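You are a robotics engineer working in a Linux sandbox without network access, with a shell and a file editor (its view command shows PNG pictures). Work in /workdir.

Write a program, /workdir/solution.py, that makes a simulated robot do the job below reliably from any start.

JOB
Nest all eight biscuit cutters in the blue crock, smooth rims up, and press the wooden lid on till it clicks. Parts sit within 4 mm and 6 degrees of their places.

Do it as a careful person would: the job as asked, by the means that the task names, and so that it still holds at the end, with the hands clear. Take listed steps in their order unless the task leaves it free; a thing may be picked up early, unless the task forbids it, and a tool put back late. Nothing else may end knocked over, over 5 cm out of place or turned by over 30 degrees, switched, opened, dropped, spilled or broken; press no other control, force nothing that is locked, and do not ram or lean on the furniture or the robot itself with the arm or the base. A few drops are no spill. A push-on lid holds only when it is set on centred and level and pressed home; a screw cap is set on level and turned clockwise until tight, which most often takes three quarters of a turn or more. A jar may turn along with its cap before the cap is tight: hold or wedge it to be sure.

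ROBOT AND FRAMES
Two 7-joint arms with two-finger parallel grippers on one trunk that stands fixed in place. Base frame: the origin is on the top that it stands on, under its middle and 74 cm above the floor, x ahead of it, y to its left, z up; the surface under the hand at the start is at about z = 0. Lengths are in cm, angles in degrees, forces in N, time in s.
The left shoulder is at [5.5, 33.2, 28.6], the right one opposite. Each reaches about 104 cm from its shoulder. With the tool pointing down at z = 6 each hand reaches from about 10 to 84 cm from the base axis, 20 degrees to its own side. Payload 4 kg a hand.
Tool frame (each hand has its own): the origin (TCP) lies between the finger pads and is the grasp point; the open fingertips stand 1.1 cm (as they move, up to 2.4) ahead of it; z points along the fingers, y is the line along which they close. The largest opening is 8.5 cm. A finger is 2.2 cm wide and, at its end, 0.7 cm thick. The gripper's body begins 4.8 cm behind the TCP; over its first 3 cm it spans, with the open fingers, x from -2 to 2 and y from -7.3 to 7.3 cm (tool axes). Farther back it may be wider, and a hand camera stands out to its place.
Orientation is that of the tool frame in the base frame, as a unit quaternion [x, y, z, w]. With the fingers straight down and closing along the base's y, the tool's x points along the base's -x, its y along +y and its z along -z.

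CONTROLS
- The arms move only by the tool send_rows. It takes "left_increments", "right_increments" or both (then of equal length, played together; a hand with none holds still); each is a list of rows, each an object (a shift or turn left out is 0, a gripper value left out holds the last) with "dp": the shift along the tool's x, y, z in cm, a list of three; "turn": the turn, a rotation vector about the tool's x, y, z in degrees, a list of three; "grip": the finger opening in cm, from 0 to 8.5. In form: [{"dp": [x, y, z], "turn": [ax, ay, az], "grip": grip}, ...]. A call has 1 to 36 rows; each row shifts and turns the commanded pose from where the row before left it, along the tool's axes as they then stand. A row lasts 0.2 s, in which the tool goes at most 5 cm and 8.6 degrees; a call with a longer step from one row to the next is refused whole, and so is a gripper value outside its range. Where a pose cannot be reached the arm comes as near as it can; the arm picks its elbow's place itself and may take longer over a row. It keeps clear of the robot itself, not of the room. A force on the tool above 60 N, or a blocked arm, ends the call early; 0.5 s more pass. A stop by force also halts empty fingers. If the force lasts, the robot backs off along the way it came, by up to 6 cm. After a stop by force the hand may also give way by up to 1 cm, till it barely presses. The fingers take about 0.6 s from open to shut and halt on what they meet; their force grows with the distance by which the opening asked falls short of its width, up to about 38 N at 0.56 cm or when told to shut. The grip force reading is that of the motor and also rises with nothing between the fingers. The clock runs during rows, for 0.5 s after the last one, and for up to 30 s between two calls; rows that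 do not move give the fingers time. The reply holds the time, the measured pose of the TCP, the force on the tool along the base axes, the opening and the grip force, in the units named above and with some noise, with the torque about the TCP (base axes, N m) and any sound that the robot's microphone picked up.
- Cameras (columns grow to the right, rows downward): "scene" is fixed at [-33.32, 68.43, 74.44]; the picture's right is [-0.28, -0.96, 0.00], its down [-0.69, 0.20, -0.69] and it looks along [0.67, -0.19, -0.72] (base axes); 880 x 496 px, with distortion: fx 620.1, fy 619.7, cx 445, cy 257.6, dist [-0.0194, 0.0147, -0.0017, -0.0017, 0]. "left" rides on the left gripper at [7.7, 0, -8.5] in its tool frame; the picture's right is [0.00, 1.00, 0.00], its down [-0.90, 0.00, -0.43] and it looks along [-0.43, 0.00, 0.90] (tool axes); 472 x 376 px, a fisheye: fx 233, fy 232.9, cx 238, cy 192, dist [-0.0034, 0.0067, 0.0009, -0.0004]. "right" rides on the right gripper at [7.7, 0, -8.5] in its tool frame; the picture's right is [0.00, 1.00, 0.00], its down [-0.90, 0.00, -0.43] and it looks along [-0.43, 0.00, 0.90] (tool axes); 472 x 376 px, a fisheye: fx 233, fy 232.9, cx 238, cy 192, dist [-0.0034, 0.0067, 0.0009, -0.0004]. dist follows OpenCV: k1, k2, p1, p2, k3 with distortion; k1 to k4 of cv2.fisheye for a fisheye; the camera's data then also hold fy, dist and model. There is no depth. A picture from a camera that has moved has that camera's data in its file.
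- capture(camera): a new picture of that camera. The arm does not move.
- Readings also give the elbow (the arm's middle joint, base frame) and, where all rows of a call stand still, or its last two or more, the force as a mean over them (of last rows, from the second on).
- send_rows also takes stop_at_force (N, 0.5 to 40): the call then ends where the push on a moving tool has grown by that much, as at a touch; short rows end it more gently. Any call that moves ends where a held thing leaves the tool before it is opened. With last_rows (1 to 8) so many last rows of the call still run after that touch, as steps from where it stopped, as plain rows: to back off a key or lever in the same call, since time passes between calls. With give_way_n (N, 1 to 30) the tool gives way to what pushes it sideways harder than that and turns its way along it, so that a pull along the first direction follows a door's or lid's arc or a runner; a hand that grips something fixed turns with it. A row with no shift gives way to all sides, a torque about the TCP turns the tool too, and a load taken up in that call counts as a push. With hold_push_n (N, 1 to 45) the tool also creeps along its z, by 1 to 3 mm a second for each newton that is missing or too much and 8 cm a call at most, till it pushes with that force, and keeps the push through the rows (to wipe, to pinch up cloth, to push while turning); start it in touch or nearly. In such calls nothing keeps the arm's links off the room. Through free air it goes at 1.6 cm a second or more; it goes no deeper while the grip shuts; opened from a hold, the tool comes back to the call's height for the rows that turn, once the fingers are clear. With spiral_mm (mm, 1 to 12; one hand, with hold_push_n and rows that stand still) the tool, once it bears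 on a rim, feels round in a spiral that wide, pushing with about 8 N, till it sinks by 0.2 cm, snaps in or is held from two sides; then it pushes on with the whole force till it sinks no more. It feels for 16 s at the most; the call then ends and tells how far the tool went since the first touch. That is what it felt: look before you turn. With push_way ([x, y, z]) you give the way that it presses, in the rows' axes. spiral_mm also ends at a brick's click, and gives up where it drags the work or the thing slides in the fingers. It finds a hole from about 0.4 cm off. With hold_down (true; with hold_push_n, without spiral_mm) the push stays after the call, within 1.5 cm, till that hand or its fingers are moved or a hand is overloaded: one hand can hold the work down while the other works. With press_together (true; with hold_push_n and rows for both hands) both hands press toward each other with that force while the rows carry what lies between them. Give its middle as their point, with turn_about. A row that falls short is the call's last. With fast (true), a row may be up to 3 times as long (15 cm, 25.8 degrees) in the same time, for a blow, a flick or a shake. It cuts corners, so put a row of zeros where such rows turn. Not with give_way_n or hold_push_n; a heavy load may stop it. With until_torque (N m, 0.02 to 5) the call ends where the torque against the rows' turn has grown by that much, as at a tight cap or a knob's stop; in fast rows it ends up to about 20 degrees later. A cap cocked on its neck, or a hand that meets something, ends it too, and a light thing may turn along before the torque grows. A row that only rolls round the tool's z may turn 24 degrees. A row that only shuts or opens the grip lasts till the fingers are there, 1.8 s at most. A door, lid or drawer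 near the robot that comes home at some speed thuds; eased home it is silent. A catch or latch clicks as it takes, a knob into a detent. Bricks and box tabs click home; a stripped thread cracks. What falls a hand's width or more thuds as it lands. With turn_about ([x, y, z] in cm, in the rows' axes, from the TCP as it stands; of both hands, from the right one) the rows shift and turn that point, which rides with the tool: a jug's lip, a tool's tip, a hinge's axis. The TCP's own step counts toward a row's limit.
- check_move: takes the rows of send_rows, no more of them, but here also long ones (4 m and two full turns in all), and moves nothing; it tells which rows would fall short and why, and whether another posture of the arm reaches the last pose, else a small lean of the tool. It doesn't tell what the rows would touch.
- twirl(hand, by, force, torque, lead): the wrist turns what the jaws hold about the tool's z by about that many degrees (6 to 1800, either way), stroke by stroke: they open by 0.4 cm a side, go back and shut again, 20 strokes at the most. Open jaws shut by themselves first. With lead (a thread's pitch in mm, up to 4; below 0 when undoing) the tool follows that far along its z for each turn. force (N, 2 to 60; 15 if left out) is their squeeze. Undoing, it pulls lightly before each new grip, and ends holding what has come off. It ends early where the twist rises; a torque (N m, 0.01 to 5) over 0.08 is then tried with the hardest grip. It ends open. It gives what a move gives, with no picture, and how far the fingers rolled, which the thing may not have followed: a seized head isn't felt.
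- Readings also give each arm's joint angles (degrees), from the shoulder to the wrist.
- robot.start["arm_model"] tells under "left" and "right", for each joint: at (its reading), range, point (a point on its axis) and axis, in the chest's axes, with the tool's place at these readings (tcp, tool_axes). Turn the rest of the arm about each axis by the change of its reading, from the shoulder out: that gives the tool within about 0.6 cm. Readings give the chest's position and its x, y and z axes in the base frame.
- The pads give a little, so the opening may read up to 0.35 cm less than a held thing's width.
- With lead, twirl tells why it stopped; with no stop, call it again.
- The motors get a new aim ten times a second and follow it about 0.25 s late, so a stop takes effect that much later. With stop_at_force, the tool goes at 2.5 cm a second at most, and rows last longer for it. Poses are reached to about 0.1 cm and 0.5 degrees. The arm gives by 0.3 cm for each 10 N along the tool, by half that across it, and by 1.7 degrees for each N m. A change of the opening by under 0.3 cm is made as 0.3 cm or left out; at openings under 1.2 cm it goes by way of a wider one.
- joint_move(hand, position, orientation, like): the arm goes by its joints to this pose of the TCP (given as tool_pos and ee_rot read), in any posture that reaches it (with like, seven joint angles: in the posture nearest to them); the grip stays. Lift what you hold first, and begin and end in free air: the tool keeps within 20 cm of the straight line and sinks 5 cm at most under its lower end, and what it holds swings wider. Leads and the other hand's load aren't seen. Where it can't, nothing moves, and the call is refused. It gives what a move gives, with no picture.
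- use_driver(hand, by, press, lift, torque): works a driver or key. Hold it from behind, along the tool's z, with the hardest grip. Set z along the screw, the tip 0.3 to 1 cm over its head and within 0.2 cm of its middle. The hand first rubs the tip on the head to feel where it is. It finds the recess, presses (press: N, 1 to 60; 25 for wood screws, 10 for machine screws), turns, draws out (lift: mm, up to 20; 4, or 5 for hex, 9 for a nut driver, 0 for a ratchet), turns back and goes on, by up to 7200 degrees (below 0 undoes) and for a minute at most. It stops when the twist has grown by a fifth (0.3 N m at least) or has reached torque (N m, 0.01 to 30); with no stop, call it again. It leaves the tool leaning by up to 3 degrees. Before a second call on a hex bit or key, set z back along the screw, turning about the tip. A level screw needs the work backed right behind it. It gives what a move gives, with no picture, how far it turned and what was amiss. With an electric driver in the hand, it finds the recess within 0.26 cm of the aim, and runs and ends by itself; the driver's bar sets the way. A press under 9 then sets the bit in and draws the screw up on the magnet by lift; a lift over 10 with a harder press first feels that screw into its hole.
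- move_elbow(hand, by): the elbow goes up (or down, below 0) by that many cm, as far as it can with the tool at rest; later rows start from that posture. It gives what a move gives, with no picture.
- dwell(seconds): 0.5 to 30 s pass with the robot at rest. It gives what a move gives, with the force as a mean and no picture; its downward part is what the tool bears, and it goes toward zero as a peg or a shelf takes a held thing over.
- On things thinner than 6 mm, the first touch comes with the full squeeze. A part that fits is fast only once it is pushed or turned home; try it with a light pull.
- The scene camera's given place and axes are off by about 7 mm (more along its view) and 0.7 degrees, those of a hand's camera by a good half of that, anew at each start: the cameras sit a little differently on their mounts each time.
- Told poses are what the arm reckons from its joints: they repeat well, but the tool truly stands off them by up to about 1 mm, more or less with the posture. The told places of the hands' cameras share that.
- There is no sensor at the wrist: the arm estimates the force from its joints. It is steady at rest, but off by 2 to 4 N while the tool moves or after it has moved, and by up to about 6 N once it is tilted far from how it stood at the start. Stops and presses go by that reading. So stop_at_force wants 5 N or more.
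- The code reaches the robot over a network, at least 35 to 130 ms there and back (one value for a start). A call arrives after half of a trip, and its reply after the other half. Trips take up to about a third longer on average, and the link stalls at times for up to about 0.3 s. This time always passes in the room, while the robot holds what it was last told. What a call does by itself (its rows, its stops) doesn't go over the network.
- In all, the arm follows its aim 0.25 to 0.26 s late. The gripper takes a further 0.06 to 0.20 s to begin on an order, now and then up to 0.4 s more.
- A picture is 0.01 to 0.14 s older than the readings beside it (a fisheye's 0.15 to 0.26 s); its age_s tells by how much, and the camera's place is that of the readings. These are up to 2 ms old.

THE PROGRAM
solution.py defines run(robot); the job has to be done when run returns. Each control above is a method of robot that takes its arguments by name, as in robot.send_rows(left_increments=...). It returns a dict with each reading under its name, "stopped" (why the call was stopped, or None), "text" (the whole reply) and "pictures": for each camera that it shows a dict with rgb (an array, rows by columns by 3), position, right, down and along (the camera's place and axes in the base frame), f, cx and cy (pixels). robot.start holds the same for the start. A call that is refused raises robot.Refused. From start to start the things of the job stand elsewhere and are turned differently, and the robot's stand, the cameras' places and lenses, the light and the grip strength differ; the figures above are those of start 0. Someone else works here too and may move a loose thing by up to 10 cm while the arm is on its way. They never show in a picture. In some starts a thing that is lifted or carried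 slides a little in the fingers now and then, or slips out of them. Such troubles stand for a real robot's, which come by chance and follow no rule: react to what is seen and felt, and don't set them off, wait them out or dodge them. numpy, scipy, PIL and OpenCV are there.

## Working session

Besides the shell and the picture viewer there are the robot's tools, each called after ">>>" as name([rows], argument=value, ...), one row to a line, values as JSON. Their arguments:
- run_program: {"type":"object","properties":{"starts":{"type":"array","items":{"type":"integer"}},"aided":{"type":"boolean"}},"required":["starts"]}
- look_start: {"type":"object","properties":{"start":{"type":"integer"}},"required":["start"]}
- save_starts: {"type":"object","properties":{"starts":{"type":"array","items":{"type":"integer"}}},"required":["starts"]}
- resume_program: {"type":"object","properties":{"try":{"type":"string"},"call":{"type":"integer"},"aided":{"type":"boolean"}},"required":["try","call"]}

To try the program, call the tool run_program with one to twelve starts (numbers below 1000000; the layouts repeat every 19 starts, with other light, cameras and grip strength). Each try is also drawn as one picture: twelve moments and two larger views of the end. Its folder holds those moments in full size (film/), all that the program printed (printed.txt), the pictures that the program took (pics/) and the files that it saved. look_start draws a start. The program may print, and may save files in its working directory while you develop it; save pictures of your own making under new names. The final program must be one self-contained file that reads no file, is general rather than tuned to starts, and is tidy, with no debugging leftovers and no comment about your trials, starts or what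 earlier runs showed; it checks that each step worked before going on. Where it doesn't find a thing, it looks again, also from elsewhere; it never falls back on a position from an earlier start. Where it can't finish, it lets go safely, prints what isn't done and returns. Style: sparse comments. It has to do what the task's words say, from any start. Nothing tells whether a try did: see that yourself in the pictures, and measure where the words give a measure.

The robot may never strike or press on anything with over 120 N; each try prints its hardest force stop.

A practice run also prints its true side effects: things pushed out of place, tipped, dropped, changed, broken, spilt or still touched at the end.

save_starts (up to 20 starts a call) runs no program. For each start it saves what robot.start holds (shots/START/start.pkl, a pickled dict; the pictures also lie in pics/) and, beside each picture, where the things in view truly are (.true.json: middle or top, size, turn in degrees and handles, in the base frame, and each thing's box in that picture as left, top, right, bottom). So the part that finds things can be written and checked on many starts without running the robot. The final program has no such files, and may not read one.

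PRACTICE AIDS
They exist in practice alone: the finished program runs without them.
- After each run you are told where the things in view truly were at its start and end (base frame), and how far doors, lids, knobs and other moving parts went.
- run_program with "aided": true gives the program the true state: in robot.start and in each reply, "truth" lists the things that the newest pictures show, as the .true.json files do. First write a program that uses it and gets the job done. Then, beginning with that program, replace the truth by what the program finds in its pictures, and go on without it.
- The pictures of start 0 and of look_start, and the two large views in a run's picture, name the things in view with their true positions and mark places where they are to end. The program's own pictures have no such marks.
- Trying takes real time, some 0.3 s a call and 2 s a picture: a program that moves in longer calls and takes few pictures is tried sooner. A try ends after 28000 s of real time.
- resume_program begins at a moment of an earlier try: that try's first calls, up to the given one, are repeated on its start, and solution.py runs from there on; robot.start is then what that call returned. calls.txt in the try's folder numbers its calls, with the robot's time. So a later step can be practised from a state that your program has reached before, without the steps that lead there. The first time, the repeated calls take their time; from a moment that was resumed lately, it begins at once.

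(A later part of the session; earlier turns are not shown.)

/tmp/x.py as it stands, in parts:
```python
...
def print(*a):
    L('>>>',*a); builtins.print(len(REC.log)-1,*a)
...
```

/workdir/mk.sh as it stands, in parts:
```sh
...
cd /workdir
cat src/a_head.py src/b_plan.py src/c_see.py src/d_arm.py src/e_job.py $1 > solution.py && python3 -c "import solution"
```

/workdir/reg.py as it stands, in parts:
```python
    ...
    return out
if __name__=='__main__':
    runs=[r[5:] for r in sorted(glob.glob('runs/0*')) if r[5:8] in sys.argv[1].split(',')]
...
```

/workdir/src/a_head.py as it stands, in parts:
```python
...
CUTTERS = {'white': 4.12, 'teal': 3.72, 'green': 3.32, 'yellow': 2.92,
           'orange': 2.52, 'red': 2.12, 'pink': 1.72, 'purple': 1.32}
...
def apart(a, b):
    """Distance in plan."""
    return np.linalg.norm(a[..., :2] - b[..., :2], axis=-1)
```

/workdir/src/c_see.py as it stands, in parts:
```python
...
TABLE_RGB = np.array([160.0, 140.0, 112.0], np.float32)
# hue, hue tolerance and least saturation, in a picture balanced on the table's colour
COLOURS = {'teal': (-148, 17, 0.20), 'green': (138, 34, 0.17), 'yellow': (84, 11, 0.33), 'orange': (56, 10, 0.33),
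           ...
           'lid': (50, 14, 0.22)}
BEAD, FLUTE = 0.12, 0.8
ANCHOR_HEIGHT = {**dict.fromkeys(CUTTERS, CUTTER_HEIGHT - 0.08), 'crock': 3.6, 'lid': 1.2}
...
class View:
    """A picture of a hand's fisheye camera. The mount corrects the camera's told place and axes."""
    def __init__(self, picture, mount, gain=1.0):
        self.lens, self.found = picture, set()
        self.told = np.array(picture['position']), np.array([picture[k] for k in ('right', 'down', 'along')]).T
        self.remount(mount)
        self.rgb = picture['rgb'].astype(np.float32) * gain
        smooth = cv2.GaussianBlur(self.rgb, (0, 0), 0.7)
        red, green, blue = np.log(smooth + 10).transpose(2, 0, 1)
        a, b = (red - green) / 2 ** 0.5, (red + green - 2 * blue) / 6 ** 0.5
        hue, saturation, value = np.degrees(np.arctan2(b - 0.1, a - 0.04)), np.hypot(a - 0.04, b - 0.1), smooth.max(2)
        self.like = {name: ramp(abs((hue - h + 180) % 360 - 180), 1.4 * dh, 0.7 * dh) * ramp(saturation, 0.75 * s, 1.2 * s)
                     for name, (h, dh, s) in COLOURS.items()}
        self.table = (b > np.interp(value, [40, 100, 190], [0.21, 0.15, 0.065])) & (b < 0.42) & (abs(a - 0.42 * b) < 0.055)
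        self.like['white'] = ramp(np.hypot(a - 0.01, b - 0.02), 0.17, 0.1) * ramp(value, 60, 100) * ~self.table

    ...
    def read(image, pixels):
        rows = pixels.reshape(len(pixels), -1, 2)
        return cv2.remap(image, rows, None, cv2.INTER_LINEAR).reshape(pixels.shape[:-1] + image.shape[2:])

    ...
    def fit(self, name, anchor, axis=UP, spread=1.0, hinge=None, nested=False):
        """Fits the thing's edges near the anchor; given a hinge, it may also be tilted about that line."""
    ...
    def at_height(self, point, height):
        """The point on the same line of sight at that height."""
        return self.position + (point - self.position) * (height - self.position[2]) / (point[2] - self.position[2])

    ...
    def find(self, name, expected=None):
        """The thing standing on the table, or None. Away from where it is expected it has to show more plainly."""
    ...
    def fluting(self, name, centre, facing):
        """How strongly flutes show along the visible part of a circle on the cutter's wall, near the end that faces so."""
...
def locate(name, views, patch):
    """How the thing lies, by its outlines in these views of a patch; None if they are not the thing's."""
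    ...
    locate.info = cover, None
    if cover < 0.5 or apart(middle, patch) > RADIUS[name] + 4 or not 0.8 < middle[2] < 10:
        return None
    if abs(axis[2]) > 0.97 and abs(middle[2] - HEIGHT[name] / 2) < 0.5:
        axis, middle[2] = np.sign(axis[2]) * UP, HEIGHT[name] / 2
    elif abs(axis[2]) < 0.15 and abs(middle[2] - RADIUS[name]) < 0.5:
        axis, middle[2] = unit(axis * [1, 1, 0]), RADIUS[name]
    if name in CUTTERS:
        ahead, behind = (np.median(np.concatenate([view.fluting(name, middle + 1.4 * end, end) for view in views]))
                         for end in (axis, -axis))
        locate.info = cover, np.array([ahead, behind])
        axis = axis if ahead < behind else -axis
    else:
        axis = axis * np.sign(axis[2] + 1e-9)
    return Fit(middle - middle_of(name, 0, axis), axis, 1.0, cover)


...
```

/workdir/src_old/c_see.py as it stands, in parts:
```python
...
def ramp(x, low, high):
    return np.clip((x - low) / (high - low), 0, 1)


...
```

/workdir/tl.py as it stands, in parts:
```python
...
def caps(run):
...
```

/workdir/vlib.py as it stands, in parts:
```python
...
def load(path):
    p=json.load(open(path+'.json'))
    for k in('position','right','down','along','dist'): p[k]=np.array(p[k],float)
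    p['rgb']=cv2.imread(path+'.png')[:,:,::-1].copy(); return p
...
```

```bash
cd /workdir; python3 - <<'E'
s=open('src/c_see.py').read()
a=s.index('# hue, hue tolerance'); b=s.index('BEAD, FLUTE')
s=s[:a]+'''# hue in shade and in light, hue tolerance and least saturation, in a picture balanced on the table's colour
COLOURS = {'teal': (-148, -148, 17, 0.20), 'green': (135, 142, 34, 0.17), 'yellow': (82, 84, 11, 0.33),
           'orange': (50, 63, 10, 0.33), 'red': (31, 33, 15, 0.30), 'pink': (2, -8, 22, 0.15),
           'purple': (-64, -68, 30, 0.14), 'crock': (-120, -120, 15, 0.17), 'lid': (50, 50, 14, 0.22)}
'''+s[b:]
a=s.index("        self.like = {name: ramp(abs((hue"); b=s.index("        self.table = (b >")
s=s[:a]+'''        self.like = {}
        for name, (dark, light, tolerance, least) in COLOURS.items():
            off = abs((hue - dark - (light - dark) * ramp(value, 30, 130) + 180) % 360 - 180)
            self.like[name] = ramp(off, 1.4 * tolerance, 0.7 * tolerance) * ramp(saturation, 0.75 * least, 1.2 * least)
'''+s[b:]
a=s.index("        ahead, behind = (np.median"); b=s.index("    else:\n        axis = axis * np.sign")
s=s[:a]+'''        ahead, behind = (np.median(np.concatenate([view.fluting(name, middle + 1.4 * end, end) for view in views]))
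                         if end[2] > -0.8 else 0.065 for end in (axis, -axis))
        locate.info = cover, np.array([ahead, behind])
        axis = axis if ahead < behind else -axis
'''+s[b:]
open('src/c_see.py','w').write(s)
E
python3 t26.py | cut -c1-150; python3 reg.py 008,009,010
```

```text
012_start3    0 yellow    0 [ 0.07 -0.05  0.  ] ang   0 c 0.84 w [2.41 6.5 ] 
012_start3    1 red       0 [-0.02 -0.04  0.  ] ang   0 c 1.00 w [3.68 6.5 ] 
012_start3    2 red       0 [-0.   -0.09  0.  ] ang   0 c 1.00 w [2.95 6.5 ] 
012_start3    3 red      90 [-0.11 -0.02  0.02] ang   0 c 1.00 w [2.54 6.91] 
012_start3    4 purple    0 [-0.07 -0.11  0.  ] ang   0 c 0.91 w [2.19 6.5 ] 
012_start3    5 purple   90 [ 0.01 -0.12  0.02] ang   0 c 1.00 w [1.83 8.51] 
012_start3    6 purple  180 [ 0.01 -0.06  0.  ] ang   0 c 0.96 w [ 6.5  15.32] 
012_start3    7 orange    0 [-0.06 -0.01  0.  ] ang   0 c 0.95 w [2.13 6.5 ] | red 0.37 
012_start3    8 orange   90 [-0.01 -0.11  0.02] ang   1 c 0.97 w [2.37 8.15] | lid 0.31 
012_start3    9 orange  180 [0.11 0.01 0.  ] ang   0 c 0.93 w [ 6.5  10.07] | red 0.39 | lid 0.35 
012_start7    0 white     0 [-0.05 -0.04  0.  ] ang   0 c 0.94 w [1.38 6.5 ] 
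012_start7    1 white    90 [ 0.63 -1.91  0.02] ang   7 c 0.69 w [1.21 3.65] 
012_start7    2 red       0 [ 0.02 -0.01  0.  ] ang   0 c 0.87 w [3.93 6.5 ] | pink 0.21 
012_start7    3 orange    0 [ 0.03 -0.05  0.  ] ang   0 c 0.99 w [3.72 6.5 ] | red 0.39 | lid 0.34 
014_start12   0 orange    0 [0.15 0.02 0.  ] ang   0 c 1.00 w [2.13 6.5 ] 
014_start12   1 orange   90 [0.04 0.02 0.02] ang   2 c 0.99 w [1.53 9.22] 
014_start12   2 orange  180 [0.14 0.06 0.  ] ang   0 c 0.89 w [ 6.5  18.07] | red 0.39 | lid 0.37 
014_start12   3 purple    0 [ 0.05 -0.08  0.  ] ang   0 c 0.92 w [1.92 6.5 ] 
014_start12 4 purple side NONE (np.float64(0.9174311926605505), array([0.02, 0.07]))
014_start12   5 pink      0 [-0.05  0.01  0.  ] ang   0 c 0.85 w [1.99 6.5 ] 
014_start12 6 pink side NONE (np.float64(0.7123287671232876), None)
014_start16   0 pink      0 [-0.02  0.06  0.  ] ang   0 c 0.97 w [1.87 6.5 ] 
014_start16   1 pink     90 [0.02 0.03 0.02] ang   1 c 0.89 w [1.11 6.68] | purple 0.38 
014_start16   2 pink    180 [-0.04  0.03  0.  ] ang   0 c 1.00 w [ 6.5  16.52] | red 0.30 
014_start16   3 orange    0 [ 0.02 -0.02  0.  ] ang   0 c 0.80 w [2.45 6.5 ] | red 0.50 | lid 0.27 
014_start16   4 orange   90 [-0.07  0.11  0.02] ang   1 c 0.84 w [2.35 6.91] | lid 0.36 
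014_start16   5 orange  180 [0.07 0.13 0.  ] ang   0 c 0.90 w [ 6.5  17.97] | red 0.33 | lid 0.27 
014_start16   6 purple    0 [0.03 0.01 0.  ] ang   0 c 0.85 w [2.15 6.5 ] 
014_start4    0 orange    0 [0.08 0.1  0.  ] ang   0 c 0.81 w [2.81 6.5 ] | lid 0.39 
014_start4    1 orange   90 [ 0.13 -0.    0.02] ang   1 c 0.85 w [1.59 8.02] | lid 0.23 
014_start4    2 orange  180 [ 0.19 -0.01  0.  ] ang   0 c 0.88 w [ 6.5  25.28] | red 0.39 
014_start4    3 purple    0 [ 0.03 -0.1   0.  ] ang   0 c 0.71 w [2.68 6.5 ] 
014_start4 4 purple side NONE (np.float64(0.6986301369863014), None)
014_start4    5 pink      0 [0.06 0.01 0.  ] ang   0 c 0.74 w [1.24 6.5 ] 
014_start6    0 pink      0 [0.03 0.12 0.  ] ang   0 c 0.80 w [2.02 6.5 ] 
014_start6    1 pink     90 [-0.03  0.08  0.02] ang   0 c 0.95 w [0.85 7.59] 
014_start6    2 pink    180 [-0.06  0.1   0.  ] ang   0 c 0.95 w [ 6.5  15.61] | red 0.39 
014_start6    3 orange    0 [-0.05  0.04  0.  ] ang   0 c 0.89 w [2.32 6.5 ] | lid 0.28 
014_start6    4 orange   90 [0.   0.08 0.02] ang   0 c 0.91 w [2.26 5.38] 
014_start6    5 orange  180 [0.05 0.02 0.  ] ang   0 c 0.93 w [ 6.5  17.57] | red 0.39 | lid 0.36 
014_start6    6 purple   90 [0.01 0.11 0.02] ang  90 c 0.97 w [1.21 6.63] 
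014_start6    7 white     0 [0.04 0.04 0.  ] ang   0 c 0.98 w [1.45 6.5 ] 
014_start6    8 white     0 [-4.16 -5.14  2.52] ang  90 c 0.88 w [0.9  4.93] 
014_start6    9 teal      0 [-0.05  0.07  0.  ] ang   0 c 0.94 w [1.82 6.5 ] 
014_start6 10 teal side NONE (np.float64(0.944954128440367), array([0.02, 0.07]))
014_start9    0 pink      0 [ 0.08 -0.11  0.  ] ang   0 c 0.83 w [1.66 6.5 ] 
014_start9    1 pink     90 [-0.04  0.04  0.02] ang   1 c 1.00 w [2.11 6.6 ] 
014_start9    2 pink    180 [0.02 0.04 0.  ] ang   0 c 0.99 w [ 6.5 18.1] | red 0.28 
014_start9    3 orange    0 [0.12 0.09 0.  ] ang   0 c 0.94 w [2.11 6.5 ] | red 0.30 
014_start9    4 orange   90 [ 0.02 -0.06  0.02] ang   2 c 0.94 w [ 2.25 13.91] 
014_start9    5 orange  180 [0.1  0.12 0.  ] ang   0 c 0.78 w [ 6.5  20.05] | red 0.46 
014_start9    6 purple    0 [-0.08  0.09  0.  ] ang   0 c 0.85 w [2.28 6.5 ] 
014_start9    7 purple   90 [ 0.02 -0.09  0.02] ang   0 c 1.00 w [2.82 7.13] 
014_start9    8 purple  180 [-0.03  0.05  0.  ] ang   0 c 0.99 w [ 6.5  26.01] 
014_start9    9 white     0 [ 0.01 -0.05  0.  ] ang   0 c 1.00 w [1.37 6.5 ] 
014_start9   10 white    90 [ 0.04 -0.03  0.02] ang   1 c 1.00 w [0.61 4.79] 
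014_start9   11 white   180 [-0.06 -0.02  0.  ] ang   0 c 0.90 w [ 6.5  12.23] 
014_start9   12 green     0 [-0.06  0.06  0.  ] ang   0 c 1.00 w [2.42 6.5 ] | yellow 0.38 
014_start9   13 green    90 [-0.05  0.    0.02] ang   0 c 1.00 w [1.73 4.84] 
014_start9   14 green   180 [0.01 0.08 0.  ] ang   0 c 0.99 w [ 6.5  22.31] 
white easy 16 found 16 err [0.09 0.18 0.21] score [0.72 0.75] false []
teal easy 37 found 33 err [0.09 0.22 0.28] score [0.52 0.58] false []
green easy 31 found 18 err [0.07 0.23 0.23] score [0.51 0.55] false []
yellow easy 32 found 25 err [0.09 0.2  0.22] score [0.54 0.61] false []
orange easy 73 found 64 err [0.06 0.15 0.17] score [0.52 0.6 ] false []
red easy 116 found 95 err [0.06 0.15 0.21] score [0.56 0.61] false []
pink easy 50 found 34 err [0.1  0.17 0.19] score [0.52 0.62] false []
purple easy 84 found 68 err [0.06 0.16 0.22] score [0.53 0.61] false []
crock easy 155 found 127 err [0.1  0.19 0.32] score [0.44 0.52] false []
lid easy 60 found 48 err [0.04 0.1  0.14] score [0.5  0.59] false []
```

```bash
cd /workdir; cat t24.py; grep -h -B2 -A2 "REFUSED" runs/01[234]*/dev.txt | grep -v "see " | cut -c1-330 | head -50; grep -n "^31[5-9]\|^32[0-2]" runs/014_start11/dev.txt | cut -c1-300
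```

```text
from tl import *
import glob
S=lambda s:np.array([SIGN[s],1]*3+[SIGN[s]])
rows=[]
for f in sorted(glob.glob('runs/0*/log.pkl')):
    if f<'runs/007': continue
    log=pickle.load(open(f,'rb')); last=log[0][2]
    for i,(n,k,r) in enumerate(log):
        if n.startswith('joint_move'):
            s=k['hand']; a=np.array(last[s+'_joint angles']); b=np.array(r[s+'_joint angles']) if not r['stopped'] else np.array(k['like'])
            ax,t,w,e=forward(s,np.linspace(a,b,21)*S(s)); sink=min(t[0,2],t[-1,2])-t[:,2].min(); dev=segment_distance(t,t[0],t[-1]).max()
            tilt=np.degrees(np.arccos(-ax[:,2,2])); up=np.degrees(np.arccos(np.clip(ax[:,2]@ax[0,2],-1,1))); roll=np.degrees(np.arcsin(abs(ax[:,2,1]))).max()
            rows.append(dict(f=f[5:16],i=i,d=abs(b-a),T=r['clock']-last['clock'],sink=sink,dev=dev,tilt=tilt.max()-max(tilt[0],tilt[-1]),up=up.max(),upend=up[-1],roll=roll,held=bool(r.get('hold')),stop=bool(r['stopped']),len=np.linalg.norm(np.diff(t,axis=0),axis=1).sum(),zmin=t[:,2].min(),prev=log[i-1][0][:7]))
        if 'clock' in r: last=r
pickle.dump(rows,open('jm.pkl','wb'))
 22   47.3 r study_round/look_round/travel/swing [20.56 17.65 10.84] ph 16 [  83   42    1   86   19   55 -106] w 8.52 F [0.4, 0.0, 1.1]    
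>>> REFUSED joint_move study_round/look_round/travel/swing it found no way there; nothing moved
 23   51.7 r study_round/look_round/travel/swing/move [11.9  18.77  9.85] ph 50 [  94   50  -26  104   81   72 -149] w 8.52 F [0.9, -0.8, -0.3]    
--
 58  119.7 r pick_fallen/lift/move        [20.13 12.05  9.03] ph -50 [98 52 -2 91 48 72 34] w 4.24 F [1.2, 0.3, 0.3] | red [ 0.07  0.02 -0.02] t0   
>>> hold pitch 130.0 at [ 20.16  12.06   8.91 345.   -50.  ]
>>> REFUSED joint_move set_down/travel/swing it found no way there; nothing moved
 59  121.3 r set_down/travel/swing/move   [20.27 12.35  9.02] ph -43 [94 53 -1 83 37 75 37] w 4.24 F [0.9, 0.7, 1.2] | red [ 0.03 -0.   -0.07] t7   
 60  122.3 r set_down/move                [20.27 12.35  9.03] ph -43 [94 53 -1 83 37 75 37] w 4.24 F [0.9, 0.6, 1.2] | red [ 0.03 -0.01 -0.06] t7   
--
      NEST white False [-0.01 -0.38] z 5.99 s 0.21 c 0.41 true [-12.6  10.5  -0.6]
 26   74.2 r study_round/look_round/travel/swing [18.5  21.55  7.86] ph 10 [ 82  44   1  86  12  46 -75] w 8.51 F [0.1, 0.7, -0.7]    
>>> REFUSED joint_move study_round/look_round/travel/swing it found no way there; nothing moved
 27   78.7 r study_round/look_round/travel/swing/move [ 9.44 21.33  6.91] ph 50 [  88   55  -34  110   98   72 -151] w 8.51 F [1.2, 1.0, 0.0]    
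--
107  265.0 r pick_fallen/lift/move        [32.51  5.33  9.12] ph -40 [ 30  40  -1 112 -61  47 -39] w 5.03 F [0.4, -0.4, -1.6] | orange [-0.01  0.    0.05] t0   
>>> hold pitch 140.0 at [ 32.46   5.36   9.07 120.   -40.  ]
>>> REFUSED joint_move set_down/travel/swing it found no way there; nothing moved
108  273.0 r set_down/travel/swing/move   [39.56  4.07  9.27] ph 50 [-21  75 -72 110  45  25  47] w 5.03 F [1.2, -1.4, -2.0] | orange [ 0.04 -0.04 -0.  ] t90   
109  274.6 r set_down/move                [39.56  4.11  5.27] ph 50 [-20  78 -68 110  47  21  48] w 5.03 F [0.6, -1.2, 1.0] | orange [ 0.01 -0.06 -0.03] t90   
--
 60  129.5 r pick_fallen/lift/move        [31.44  2.01  9.37] ph -40 [ 29  44   0 101 -42  61 -36] w 5.04 F [0.2, -0.1, -0.2] | orange [-0.05 -0.06  0.02] t90   
>>> hold pitch 50.09572864906682 at [ 31.49   2.03   9.37 142.74 -40.  ]
>>> REFUSED joint_move set_down/travel/swing it found no way there; nothing moved
 61  135.4 r set_down/travel/swing        [38.11  7.82 11.21] ph -11 [55 45 -2 77  9 66 33] w 5.04 F [-0.8, 0.4, 1.9] | orange [-0.14  0.03  0.  ] t119   
 62  142.5 r set_down/travel/swing        [33.97  2.06  8.73] ph 50 [ 20  50  -3  99 -48  65 148] w 5.04 F [1.2, -1.0, 1.1] | orange [-0.07 -0.02  0.  ] t180   
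--
 34   72.3 r pick_fallen/lift/move        [35.83 -3.88  9.14] ph -40 [66 47 -2 94 34 70 32] w 5.03 F [-1.3, -1.2, -2.5] | orange [-0.02 -0.01  0.02] t0   
>>> hold pitch 140.0 at [ 35.85  -3.91   9.07 300.   -40.  ]
>>> REFUSED joint_move set_down/travel/swing it found no way there; nothing moved
 35   79.7 r set_down/travel/swing        [41.    6.02 12.  ] ph 11 [ 55  38   1  90  13  51 -86] w 5.03 F [-0.1, -1.3, -1.0] | orange [-0.1   0.01  0.01] t51   
 36   83.6 r set_down/travel/swing        [37.11  3.75  9.09] ph 50 [  79   48    1  102   59   60 -146] w 5.03 F [-0.8, -4.3, -0.2] | orange [-0.11  0.01 -0.04] t90   
--
200  463.2 r pick_fallen/lift/move        [59.27 30.7   8.54] ph -40 [  39   70    0   41  -41   50 -108] w 8.19 F [0.8, -1.1, -2.0]    
>>> hold pitch 140.0 at [ 59.28  30.64   8.36  90.   -40.  ]
>>> REFUSED joint_move set_down/travel/swing it found no way there; nothing moved
>>> REFUSED joint_move set_down/travel/swing it found no way there; nothing moved
>>> Trouble white no clear way for the right arm
201  467.6 r back_off/move                [59.21 30.68 10.88] ph -40 [  39   68    0   40  -40   51 -109] w 8.19 F [0.8, -1.8, -1.4]    cpu 2.7
>>> REFUSED joint_move set_down/travel/swing it found no way there; nothing moved
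>>> REFUSED joint_move set_down/travel/swing it found no way there; nothing moved
>>> REFUSED joint_move set_down/travel/swing it found no way there; nothing moved
--
195  443.7 r pick_fallen/lift/move        [48.77 21.31  8.37] ph 40 [ 39  52   1  84 -65  35 104] w 8.24 F [-1.2, 0.3, -2.2] | white [-0.01 -0.07 -0.03] t0   
>>> hold pitch -140.0 at [ 48.83  21.32   8.36 270.    40.  ]
>>> REFUSED joint_move set_down/travel/swing it found no way there; nothing moved
196  447.9 r set_down/travel/swing        [55.1  13.65  8.32] ph 10 [ 41  57   2  56 -10  60  52] w 8.24 F [-2.4, 2.4, -0.2] | white [0.07 0.   0.01] t30   
>>> REFUSED joint_move set_down/travel/swing it found no way there; nothing moved
197  451.3 r set_down/travel/swing        [55.03 12.18 11.89] ph 3 [43 56  1 51 -1 70  3] w 8.24 F [-1.3, 0.8, -1.8] | white [-0.01 -0.04 -0.02] t37   
198  456.7 r set_down/travel/swing        [48.91 17.07 10.27] ph -50 [ 29  70  -1  43 -47  86 -62] w 8.19 F [-0.9, 0.3, -1.7] | white [-0.04 -0.02 -0.02] t90   
272:315  728.9 l pick_fallen/close_in/feel_down/move [51.47 29.01  2.86] ph -40 [ 30  47   0 123  92  38  16] w 8.32 F [-0.2, 1.8, 1.7]    
273:316  730.4 l pick_fallen/close_in/grip    [51.48 29.    2.89] ph -40 [ 30  47   0 123  92  39  16] w 8.19 F [-0.7, 2.1, 6.4]    
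274:317  731.9 l pick_fallen/lift/move        [51.46 28.96  5.86] ph -40 [ 29  42  -1 123  86  39  24] w 8.19 F [-1.1, 2.1, 0.4] | white [-0.06 -0.    0.01] t0   
275:318  733.3 l pick_fallen/lift/move        [51.46 28.98  8.34] ph -40 [ 29  38  -2 123  82  40  30] w 8.19 F [-0.8, 1.0, 0.8] | white [-0.06 -0.01 -0.02] t0   
277:319  738.7 l set_down/travel/swing        [46.32 39.32  7.42] ph -5 [-18  33 -16 115  24  33 111] w 8.19 F [-3.1, 1.2, -0.2] | white [ 0.   -0.03  0.02] t35  stopped (left hand): the arm was blocked (upper arm on something outside); the commanded pose is now the measu 
279:320  740.0 l back_off/move                [46.38 38.89  8.46] ph -5 [-19  31 -18 115  23  34 112] w 8.19 F [-0.6, -2.1, 1.0] | white [-0.04 -0.03  0.06] t35  stopped in row 4 (left hand): the arm was blocked (upper arm on something outside); the commanded pose is now  
280:321  741.7 l set_down/travel/swing        [46.34 38.87  8.42] ph -5 [-19  31 -18 115  23  33 113] w 8.19 F [-1.9, -0.7, 1.0] | white [-0.09 -0.05  0.02] t35  stopped (left hand): the arm was blocked (upper arm on something outside); the commanded pose is now the measu 
```

```bash
cd /workdir; python3 t24.py; cat > t29.py <<'E'
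from tl import *
log=pickle.load(open('runs/014_start11/log.pkl','rb'))
print(log[318][2]['left_joint angles'],log[319][1],log[319][2]['left_joint angles'],log[319][2]['left_elbow'],log[319][2]['stopped'])
rows=pickle.load(open('jm.pkl','rb'))
print(len(rows))
for k in('sink','dev','tilt','roll'):
    print(k)
    for r in sorted(rows,key=lambda r:-r[k])[:8]: print('  ',r['f'],r['i'],r['d'].round(),'T %.1f sink %.1f dev %.1f tilt %.0f roll %.0f zmin %.1f'%tuple(r[x] for x in('T','sink','dev','tilt','roll','zmin')),r['held'],r['stop'])
E
python3 t29.py; grep -h "joint_move" runs/014_start6/calls.txt | head -5; grep -c . runs/014_start6/calls.txt; grep -i refus runs/014_start6/calls.txt | head
```

```text
[28.6, 38.1, -1.8, 122.7, 81.7, 40.0, 30.2] {'hand': 'left', 'position': [46.1181248782306, 24.645549699434056, 10.051187549806173], 'orientation': [-0.23456971600980445, 0.875426098065593, -0.10938165494661499, -0.4082178936767348], 'like': [-3.319030821907208, 59.8328782386403, 0.0, 69.20938131733206, -20.289697533114943, 97.28082158639334, 159.4158835853213]} [-17.8, 32.7, -16.3, 115.0, 24.1, 32.8, 110.7] [27.3, 40.4, 64.11] stopped (left hand): the arm was blocked (upper arm on something outside); the commanded pose is now the measured one
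1154
sink
   012_start3/ 240 [ 54.   1.   5.   1. 113.   2. 275.] T 14.5 sink 6.6 dev 15.6 tilt 0 roll 28 zmin 4.7 False False
   014_start12 186 [ 35.   0.   2.  17.  95.   0. 171.] T 10.0 sink 6.3 dev 8.2 tilt 0 roll 13 zmin 3.8 False False
   014_start12 190 [28.  7.  2.  2. 75. 13. 42.] T 5.2 sink 4.2 dev 5.9 tilt 0 roll 21 zmin 5.6 False False
   014_start12 63 [ 50.  10.   2.  24.  81.  19. 100.] T 7.9 sink 3.6 dev 8.6 tilt 0 roll 28 zmin 5.7 True False
   014_start9/ 167 [13. 10.  3. 20. 54. 34.  7.] T 3.7 sink 3.6 dev 4.3 tilt 0 roll 4 zmin 8.0 False False
   014_start6/ 63 [43.  2.  3. 12. 67.  9. 87.] T 6.5 sink 3.6 dev 6.9 tilt 0 roll 20 zmin 5.3 True False
   014_start16 171 [ 49.  15.   2.  31.  77.  20. 117.] T 6.5 sink 3.4 dev 6.2 tilt 0 roll 34 zmin 6.0 True True
   012_start3/ 222 [53.  8.  3. 29. 93. 19. 97.] T 7.5 sink 3.3 dev 6.0 tilt 0 roll 25 zmin 6.2 True False
dev
   014_start9/ 345 [ 44.  52.   1.   2.  80.  66. 109.] T 6.3 sink 0.0 dev 18.6 tilt 3 roll 20 zmin 10.8 False False
   012_start3/ 240 [ 54.   1.   5.   1. 113.   2. 275.] T 14.5 sink 6.6 dev 15.6 tilt 0 roll 28 zmin 4.7 False False
   009_start34 256 [ 99.  18.   1.  31.   1.  13. 101.] T 5.8 sink 0.0 dev 15.3 tilt 0 roll 0 zmin 9.7 True False
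   008_start32 44 [55. 53.  1. 31. 11. 49. 24.] T 3.2 sink 0.0 dev 13.5 tilt 0 roll 3 zmin 18.4 False False
   009_start34 243 [87. 12.  3. 16. 15.  1. 78.] T 4.7 sink 0.0 dev 12.9 tilt 0 roll 4 zmin 7.6 False False
   014_start11 319 [ 32.  22.   2.  53. 102.  57. 129.] T 5.4 sink 2.1 dev 12.3 tilt 0 roll 39 zmin 6.3 True True
   007_start2/ 147 [ 46.  67.   2.  65.   1.   2. 118.] T 6.7 sink 0.0 dev 12.1 tilt 0 roll 0 zmin 16.9 False False
   009_start34 87 [83. 21.  2. 41.  1. 19. 88.] T 5.3 sink 0.0 dev 11.8 tilt 0 roll 0 zmin 9.0 True False
tilt
   008_start37 4 [51.  0. 63. 17. 13. 26. 26.] T 3.6 sink 0.0 dev 1.1 tilt 2 roll 1 zmin 17.1 False False
   008_start32 97 [25.  5.  0. 27. 53. 31. 11.] T 3.4 sink 0.0 dev 1.9 tilt 2 roll 5 zmin 9.2 True False
   009_start49 27 [16. 33.  2. 71. 15. 31. 36.] T 4.0 sink 0.0 dev 2.5 tilt 2 roll 1 zmin 8.6 True False
   009_start34 4 [33.  8. 39. 14.  8. 25. 32.] T 2.5 sink 0.0 dev 0.8 tilt 2 roll 1 zmin 17.0 False False
   009_start50 59 [20. 29.  3. 63. 14. 27. 35.] T 3.6 sink 0.0 dev 2.8 tilt 1 roll 1 zmin 8.9 True False
   007_start2/ 91 [ 3.  5.  2. 16. 28. 16.  3.] T 2.6 sink 0.0 dev 0.8 tilt 1 roll 1 zmin 9.2 False False
   009_start45 112 [17. 36.  2. 76. 22. 29. 61.] T 4.3 sink 0.0 dev 2.3 tilt 1 roll 2 zmin 9.3 True False
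   007_start24 2 [91. 21. 49. 50. 17. 30. 31.] T 5.2 sink 0.0 dev 1.0 tilt 1 roll 1 zmin 29.0 False False
roll
   014_start6/ 131 [ 19.   9.   2.  36.  55.  42. 175.] T 10.0 sink 0.0 dev 5.3 tilt 2 roll 49 zmin 8.8 True False
   014_start4/ 175 [  4.  14.   2.  37.  33.  29. 163.] T 9.5 sink 0.0 dev 2.0 tilt 0 roll 48 zmin 11.5 False False
   014_start4/ 179 [  3.  17.   0.  36.  30.  18. 156.] T 8.6 sink 0.0 dev 1.6 tilt 0 roll 47 zmin 7.4 False False
   014_start16 130 [ 10.  13.   4.  41.  17.  20. 171.] T 11.5 sink 0.0 dev 0.1 tilt 0 roll 46 zmin 8.8 True False
   014_start11 103 [ 26.  18.   1.  30.  17.  31. 174.] T 10.4 sink 0.0 dev 2.8 tilt 0 roll 46 zmin 8.5 True False
   014_start11 198 [  9.   5.   4.  22.  19.  17. 174.] T 10.4 sink 0.1 dev 0.2 tilt 0 roll 45 zmin 8.4 True False
   014_start11 278 [ 64.   0.   3.  18.  29.  21. 167.] T 9.8 sink 0.0 dev 3.8 tilt 0 roll 45 zmin 8.4 True False
   014_start16 35 [  5.   9.   2.  11.  11.  23. 168.] T 10.9 sink 0.0 dev 0.5 tilt 0 roll 45 zmin 8.5 True False
2 7.5 s joint_move
3 14.5 s joint_move
5 17.7 s joint_move
8 25.9 s joint_move
11 34.5 s joint_move
277/workdir/t24.py:12: RuntimeWarning: invalid value encountered in arccos
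  tilt=np.degrees(np.arccos(-ax[:,2,2])); up=np.degrees(np.arccos(np.clip(ax[:,2]@ax[0,2],-1,1))); roll=np.degrees(np.arcsin(abs(ax[:,2,1]))).max()
```

```bash
cd /workdir; cat > t30.py <<'E'
from tl import *
import glob,multiprocessing as mp
cv2.setNumThreads(1)
def one(run):
    out=[]
    for c in caps(run):
        T=c['T']
        if 'crock' not in T or np.isscalar(c['gain']) or not c['mount'].any(): continue
        pos=np.array(c['pic']['position'])
        if np.linalg.norm(T['crock']-pos)>27: continue
        v=View(c['pic'],c['mount'],c['gain']); f=v.find('crock',T['crock'])
        if f is None: continue
        inn=[n for n in CUTTERS if n in T and apart(T[n],T['crock'])<1 and abs(T[n][2]-4.12)<0.15]
        names=list(CUTTERS); k=max([names.index(n)+1 for n in inn],default=0)
        for n,truth in((names[k-1],True) if k else (None,0),(names[k],False) if k<8 else (None,0)):
            if n is None or (not truth and n in T and apart(T[n],T['crock'])<2): continue
            g=v.fit(n,np.array([*f.anchor[:2],4.12]),spread=0.6,nested=True)
            out.append((run,c['i'],c['tag'],n,truth,g.score,g.cover,g.anchor[2],apart(v.at_height(g.anchor,4.12),f.anchor)))
    return out
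if __name__=='__main__':
    runs=[r[5:] for r in sorted(glob.glob('runs/0*')) if r[5:8] in sys.argv[1].split(',')]
    with mp.Pool(2) as p: R=sum(p.map(one,runs),[])
    for n in CUTTERS:
        P=[x for x in R if x[3]==n and x[4]]; N=[x for x in R if x[3]==n and not x[4]]
        print(n,len(P),'score',np.percentile([x[5] for x in P],[0,5,50]),'cover',np.percentile([x[6] for x in P],[0,5,50]),'z',np.percentile([x[7] for x in P],[0,100]),'off %.2f'%max(x[8] for x in P))
        print('    neg',len(N),[(x[0],x[1],np.array(x[5:])) for x in sorted(N,key=lambda x:-x[5])[:3]])
        print('    low',[(x[0],x[1],x[2],np.array(x[5:])) for x in sorted(P,key=lambda x:x[5])[:2]])
E
time python3 t30.py 008,009,010
```

```text
multiprocessing.pool.RemoteTraceback: 
"""
Traceback (most recent call last):
  File "/workdir/t30.py", line 6, in one
    for c in caps(run):
             ~~~~^^^^^
  File "/workdir/tl.py", line 7, in caps
    log=pickle.load(open(f'runs/{run}/log.pkl','rb')); out=[]; last=log[0][2]
                    ~~~~^^^^^^^^^^^^^^^^^^^^^^^^^^^^
FileNotFoundError: [Errno 2] No such file or directory: 'runs/010_start32/log.pkl'
"""

The above exception was the direct cause of the following exception:

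Traceback (most recent call last):
  File "/workdir/t30.py", line 22, in <module>
    with mp.Pool(2) as p: R=sum(p.map(one,runs),[])
                                ~~~~~^^^^^^^^^^
FileNotFoundError: [Errno 2] No such file or directory: 'runs/010_start32/log.pkl'

real	0m37.114s
user	1m11.333s
sys	0m1.468s
```

```bash
cd /workdir; sed -i "s#for r in sorted(glob.glob('runs/0\*')) if r\[5:8\]#for r in [x[:-8] for x in sorted(glob.glob('runs/0*/log.pkl'))] if r[5:8]#" t30.py reg.py; time python3 t30.py 008,009,010; du -sh runs; df -h . | tail -1
```

```text
white 57 score [0.52 0.56 0.72] cover [0.7  0.78 1.  ] z [3.96 4.27] off 0.28
    neg 22 [('009_start42', 30, array([0.31, 0.84, 7.27, 0.14])), ('008_start27', 29, array([0.3 , 0.78, 7.32, 0.18])), ('008_start32', 17, array([0.28, 0.56, 6.57, 0.31]))]
    low [('008_start19', 44, 'pick/look', array([0.52, 0.7 , 4.  , 0.13])), ('009_start34', 64, 'nest/line_up/look', array([0.53, 0.86, 4.13, 0.24]))]
teal 56 score [0.38 0.46 0.58] cover [0.62 0.69 1.  ] z [4.   4.66] off 0.29
    neg 42 [('009_start42', 48, array([0.08, 0.19, 4.34, 1.86])), ('009_start54', 57, array([0.08, 0.12, 3.81, 0.71])), ('008_start27', 57, array([0.06, 0.12, 3.  , 0.75]))]
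    low [('008_start37', 75, 'pick/look', array([0.38, 0.62, 4.22, 0.24])), ('009_start54', 75, 'pick/look', array([0.45, 0.69, 4.15, 0.23]))]
green 51 score [0.34 0.38 0.56] cover [0.59 0.74 1.  ] z [3.55 4.21] off 0.26
    neg 39 [('008_start19', 68, array([0.  , 0.  , 4.11, 0.85])), ('008_start19', 85, array([0.  , 0.  , 3.66, 1.01])), ('008_start27', 68, array([0.  , 0.  , 4.21, 0.86]))]
    low [('008_start37', 116, 'nest/line_up/look', array([0.34, 0.59, 4.02, 0.15])), ('009_start49', 116, 'nest/line_up/look', array([0.36, 0.66, 4.21, 0.06]))]
yellow 52 score [0.44 0.46 0.74] cover [0.64 0.66 1.  ] z [3.89 4.3 ] off 0.32
    neg 42 [('008_start19', 96, array([0.  , 0.  , 3.66, 1.01])), ('008_start19', 100, array([0.  , 0.  , 3.81, 0.99])), ('008_start19', 103, array([0.  , 0.  , 3.68, 1.17]))]
    low [('008_start19', 144, 'nest/line_up/look', array([0.44, 0.66, 4.3 , 0.23])), ('008_start37', 144, 'nest/line_up/look', array([0.45, 0.64, 4.12, 0.26]))]
orange 47 score [0.39 0.42 0.63] cover [0.67 0.77 1.  ] z [3.83 4.73] off 0.34
    neg 41 [('009_start55', 134, array([0.03, 0.11, 3.7 , 0.18])), ('009_start54', 128, array([0.01, 0.03, 4.43, 0.18])), ('008_start32', 155, array([0.01, 0.05, 4.04, 0.23]))]
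    low [('009_start34', 176, 'nest/line_up/look', array([0.39, 0.67, 4.3 , 0.3 ])), ('009_start47', 158, 'pick/look', array([0.4 , 0.67, 4.73, 0.17]))]
red 53 score [0.21 0.37 0.57] cover [0.34 0.69 1.  ] z [3.87 5.21] off 0.39
    neg 34 [('008_start37', 169, array([0.33, 0.92, 5.26, 0.34])), ('009_start42', 171, array([0.28, 0.89, 5.54, 0.18])), ('008_start37', 152, array([0.28, 0.84, 4.69, 0.26]))]
    low [('009_start41', 200, 'nest/line_up/look', array([0.21, 0.34, 4.63, 0.03])), ('009_start49', 200, 'nest/line_up/look', array([0.35, 0.72, 5.16, 0.24]))]
pink 55 score [0.45 0.48 0.72] cover [0.67 0.67 1.  ] z [3.82 4.24] off 0.49
    neg 39 [('009_start44', 217, array([0.5 , 1.  , 5.62, 0.12])), ('009_start44', 200, array([0.48, 0.98, 5.7 , 0.15])), ('009_start55', 183, array([0.48, 1.  , 5.75, 0.22]))]
    low [('009_start42', 230, 'nest/line_up/look', array([0.45, 0.67, 4.16, 0.26])), ('009_start49', 228, 'nest/line_up/look', array([0.47, 0.67, 4.09, 0.14]))]
purple 35 score [0.45 0.49 0.6 ] cover [1. 1. 1.] z [3.61 4.41] off 0.60
    neg 39 [('009_start50', 212, array([0.53, 1.  , 5.43, 0.19])), ('009_start50', 229, array([0.52, 1.  , 5.44, 0.17])), ('009_start45', 209, array([0.48, 0.91, 5.24, 0.15]))]
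    low [('009_start29', 254, 'close/line_up/look', array([0.45, 1.  , 3.86, 0.34])), ('008_start27', 295, 'close/line_up/look', array([0.47, 1.  , 4.25, 0.22]))]
1.7G	runs
/dev/vda        252G  3.4G   78G   5% /
real	0m34.858s
user	1m7.200s
sys	0m1.290s
```

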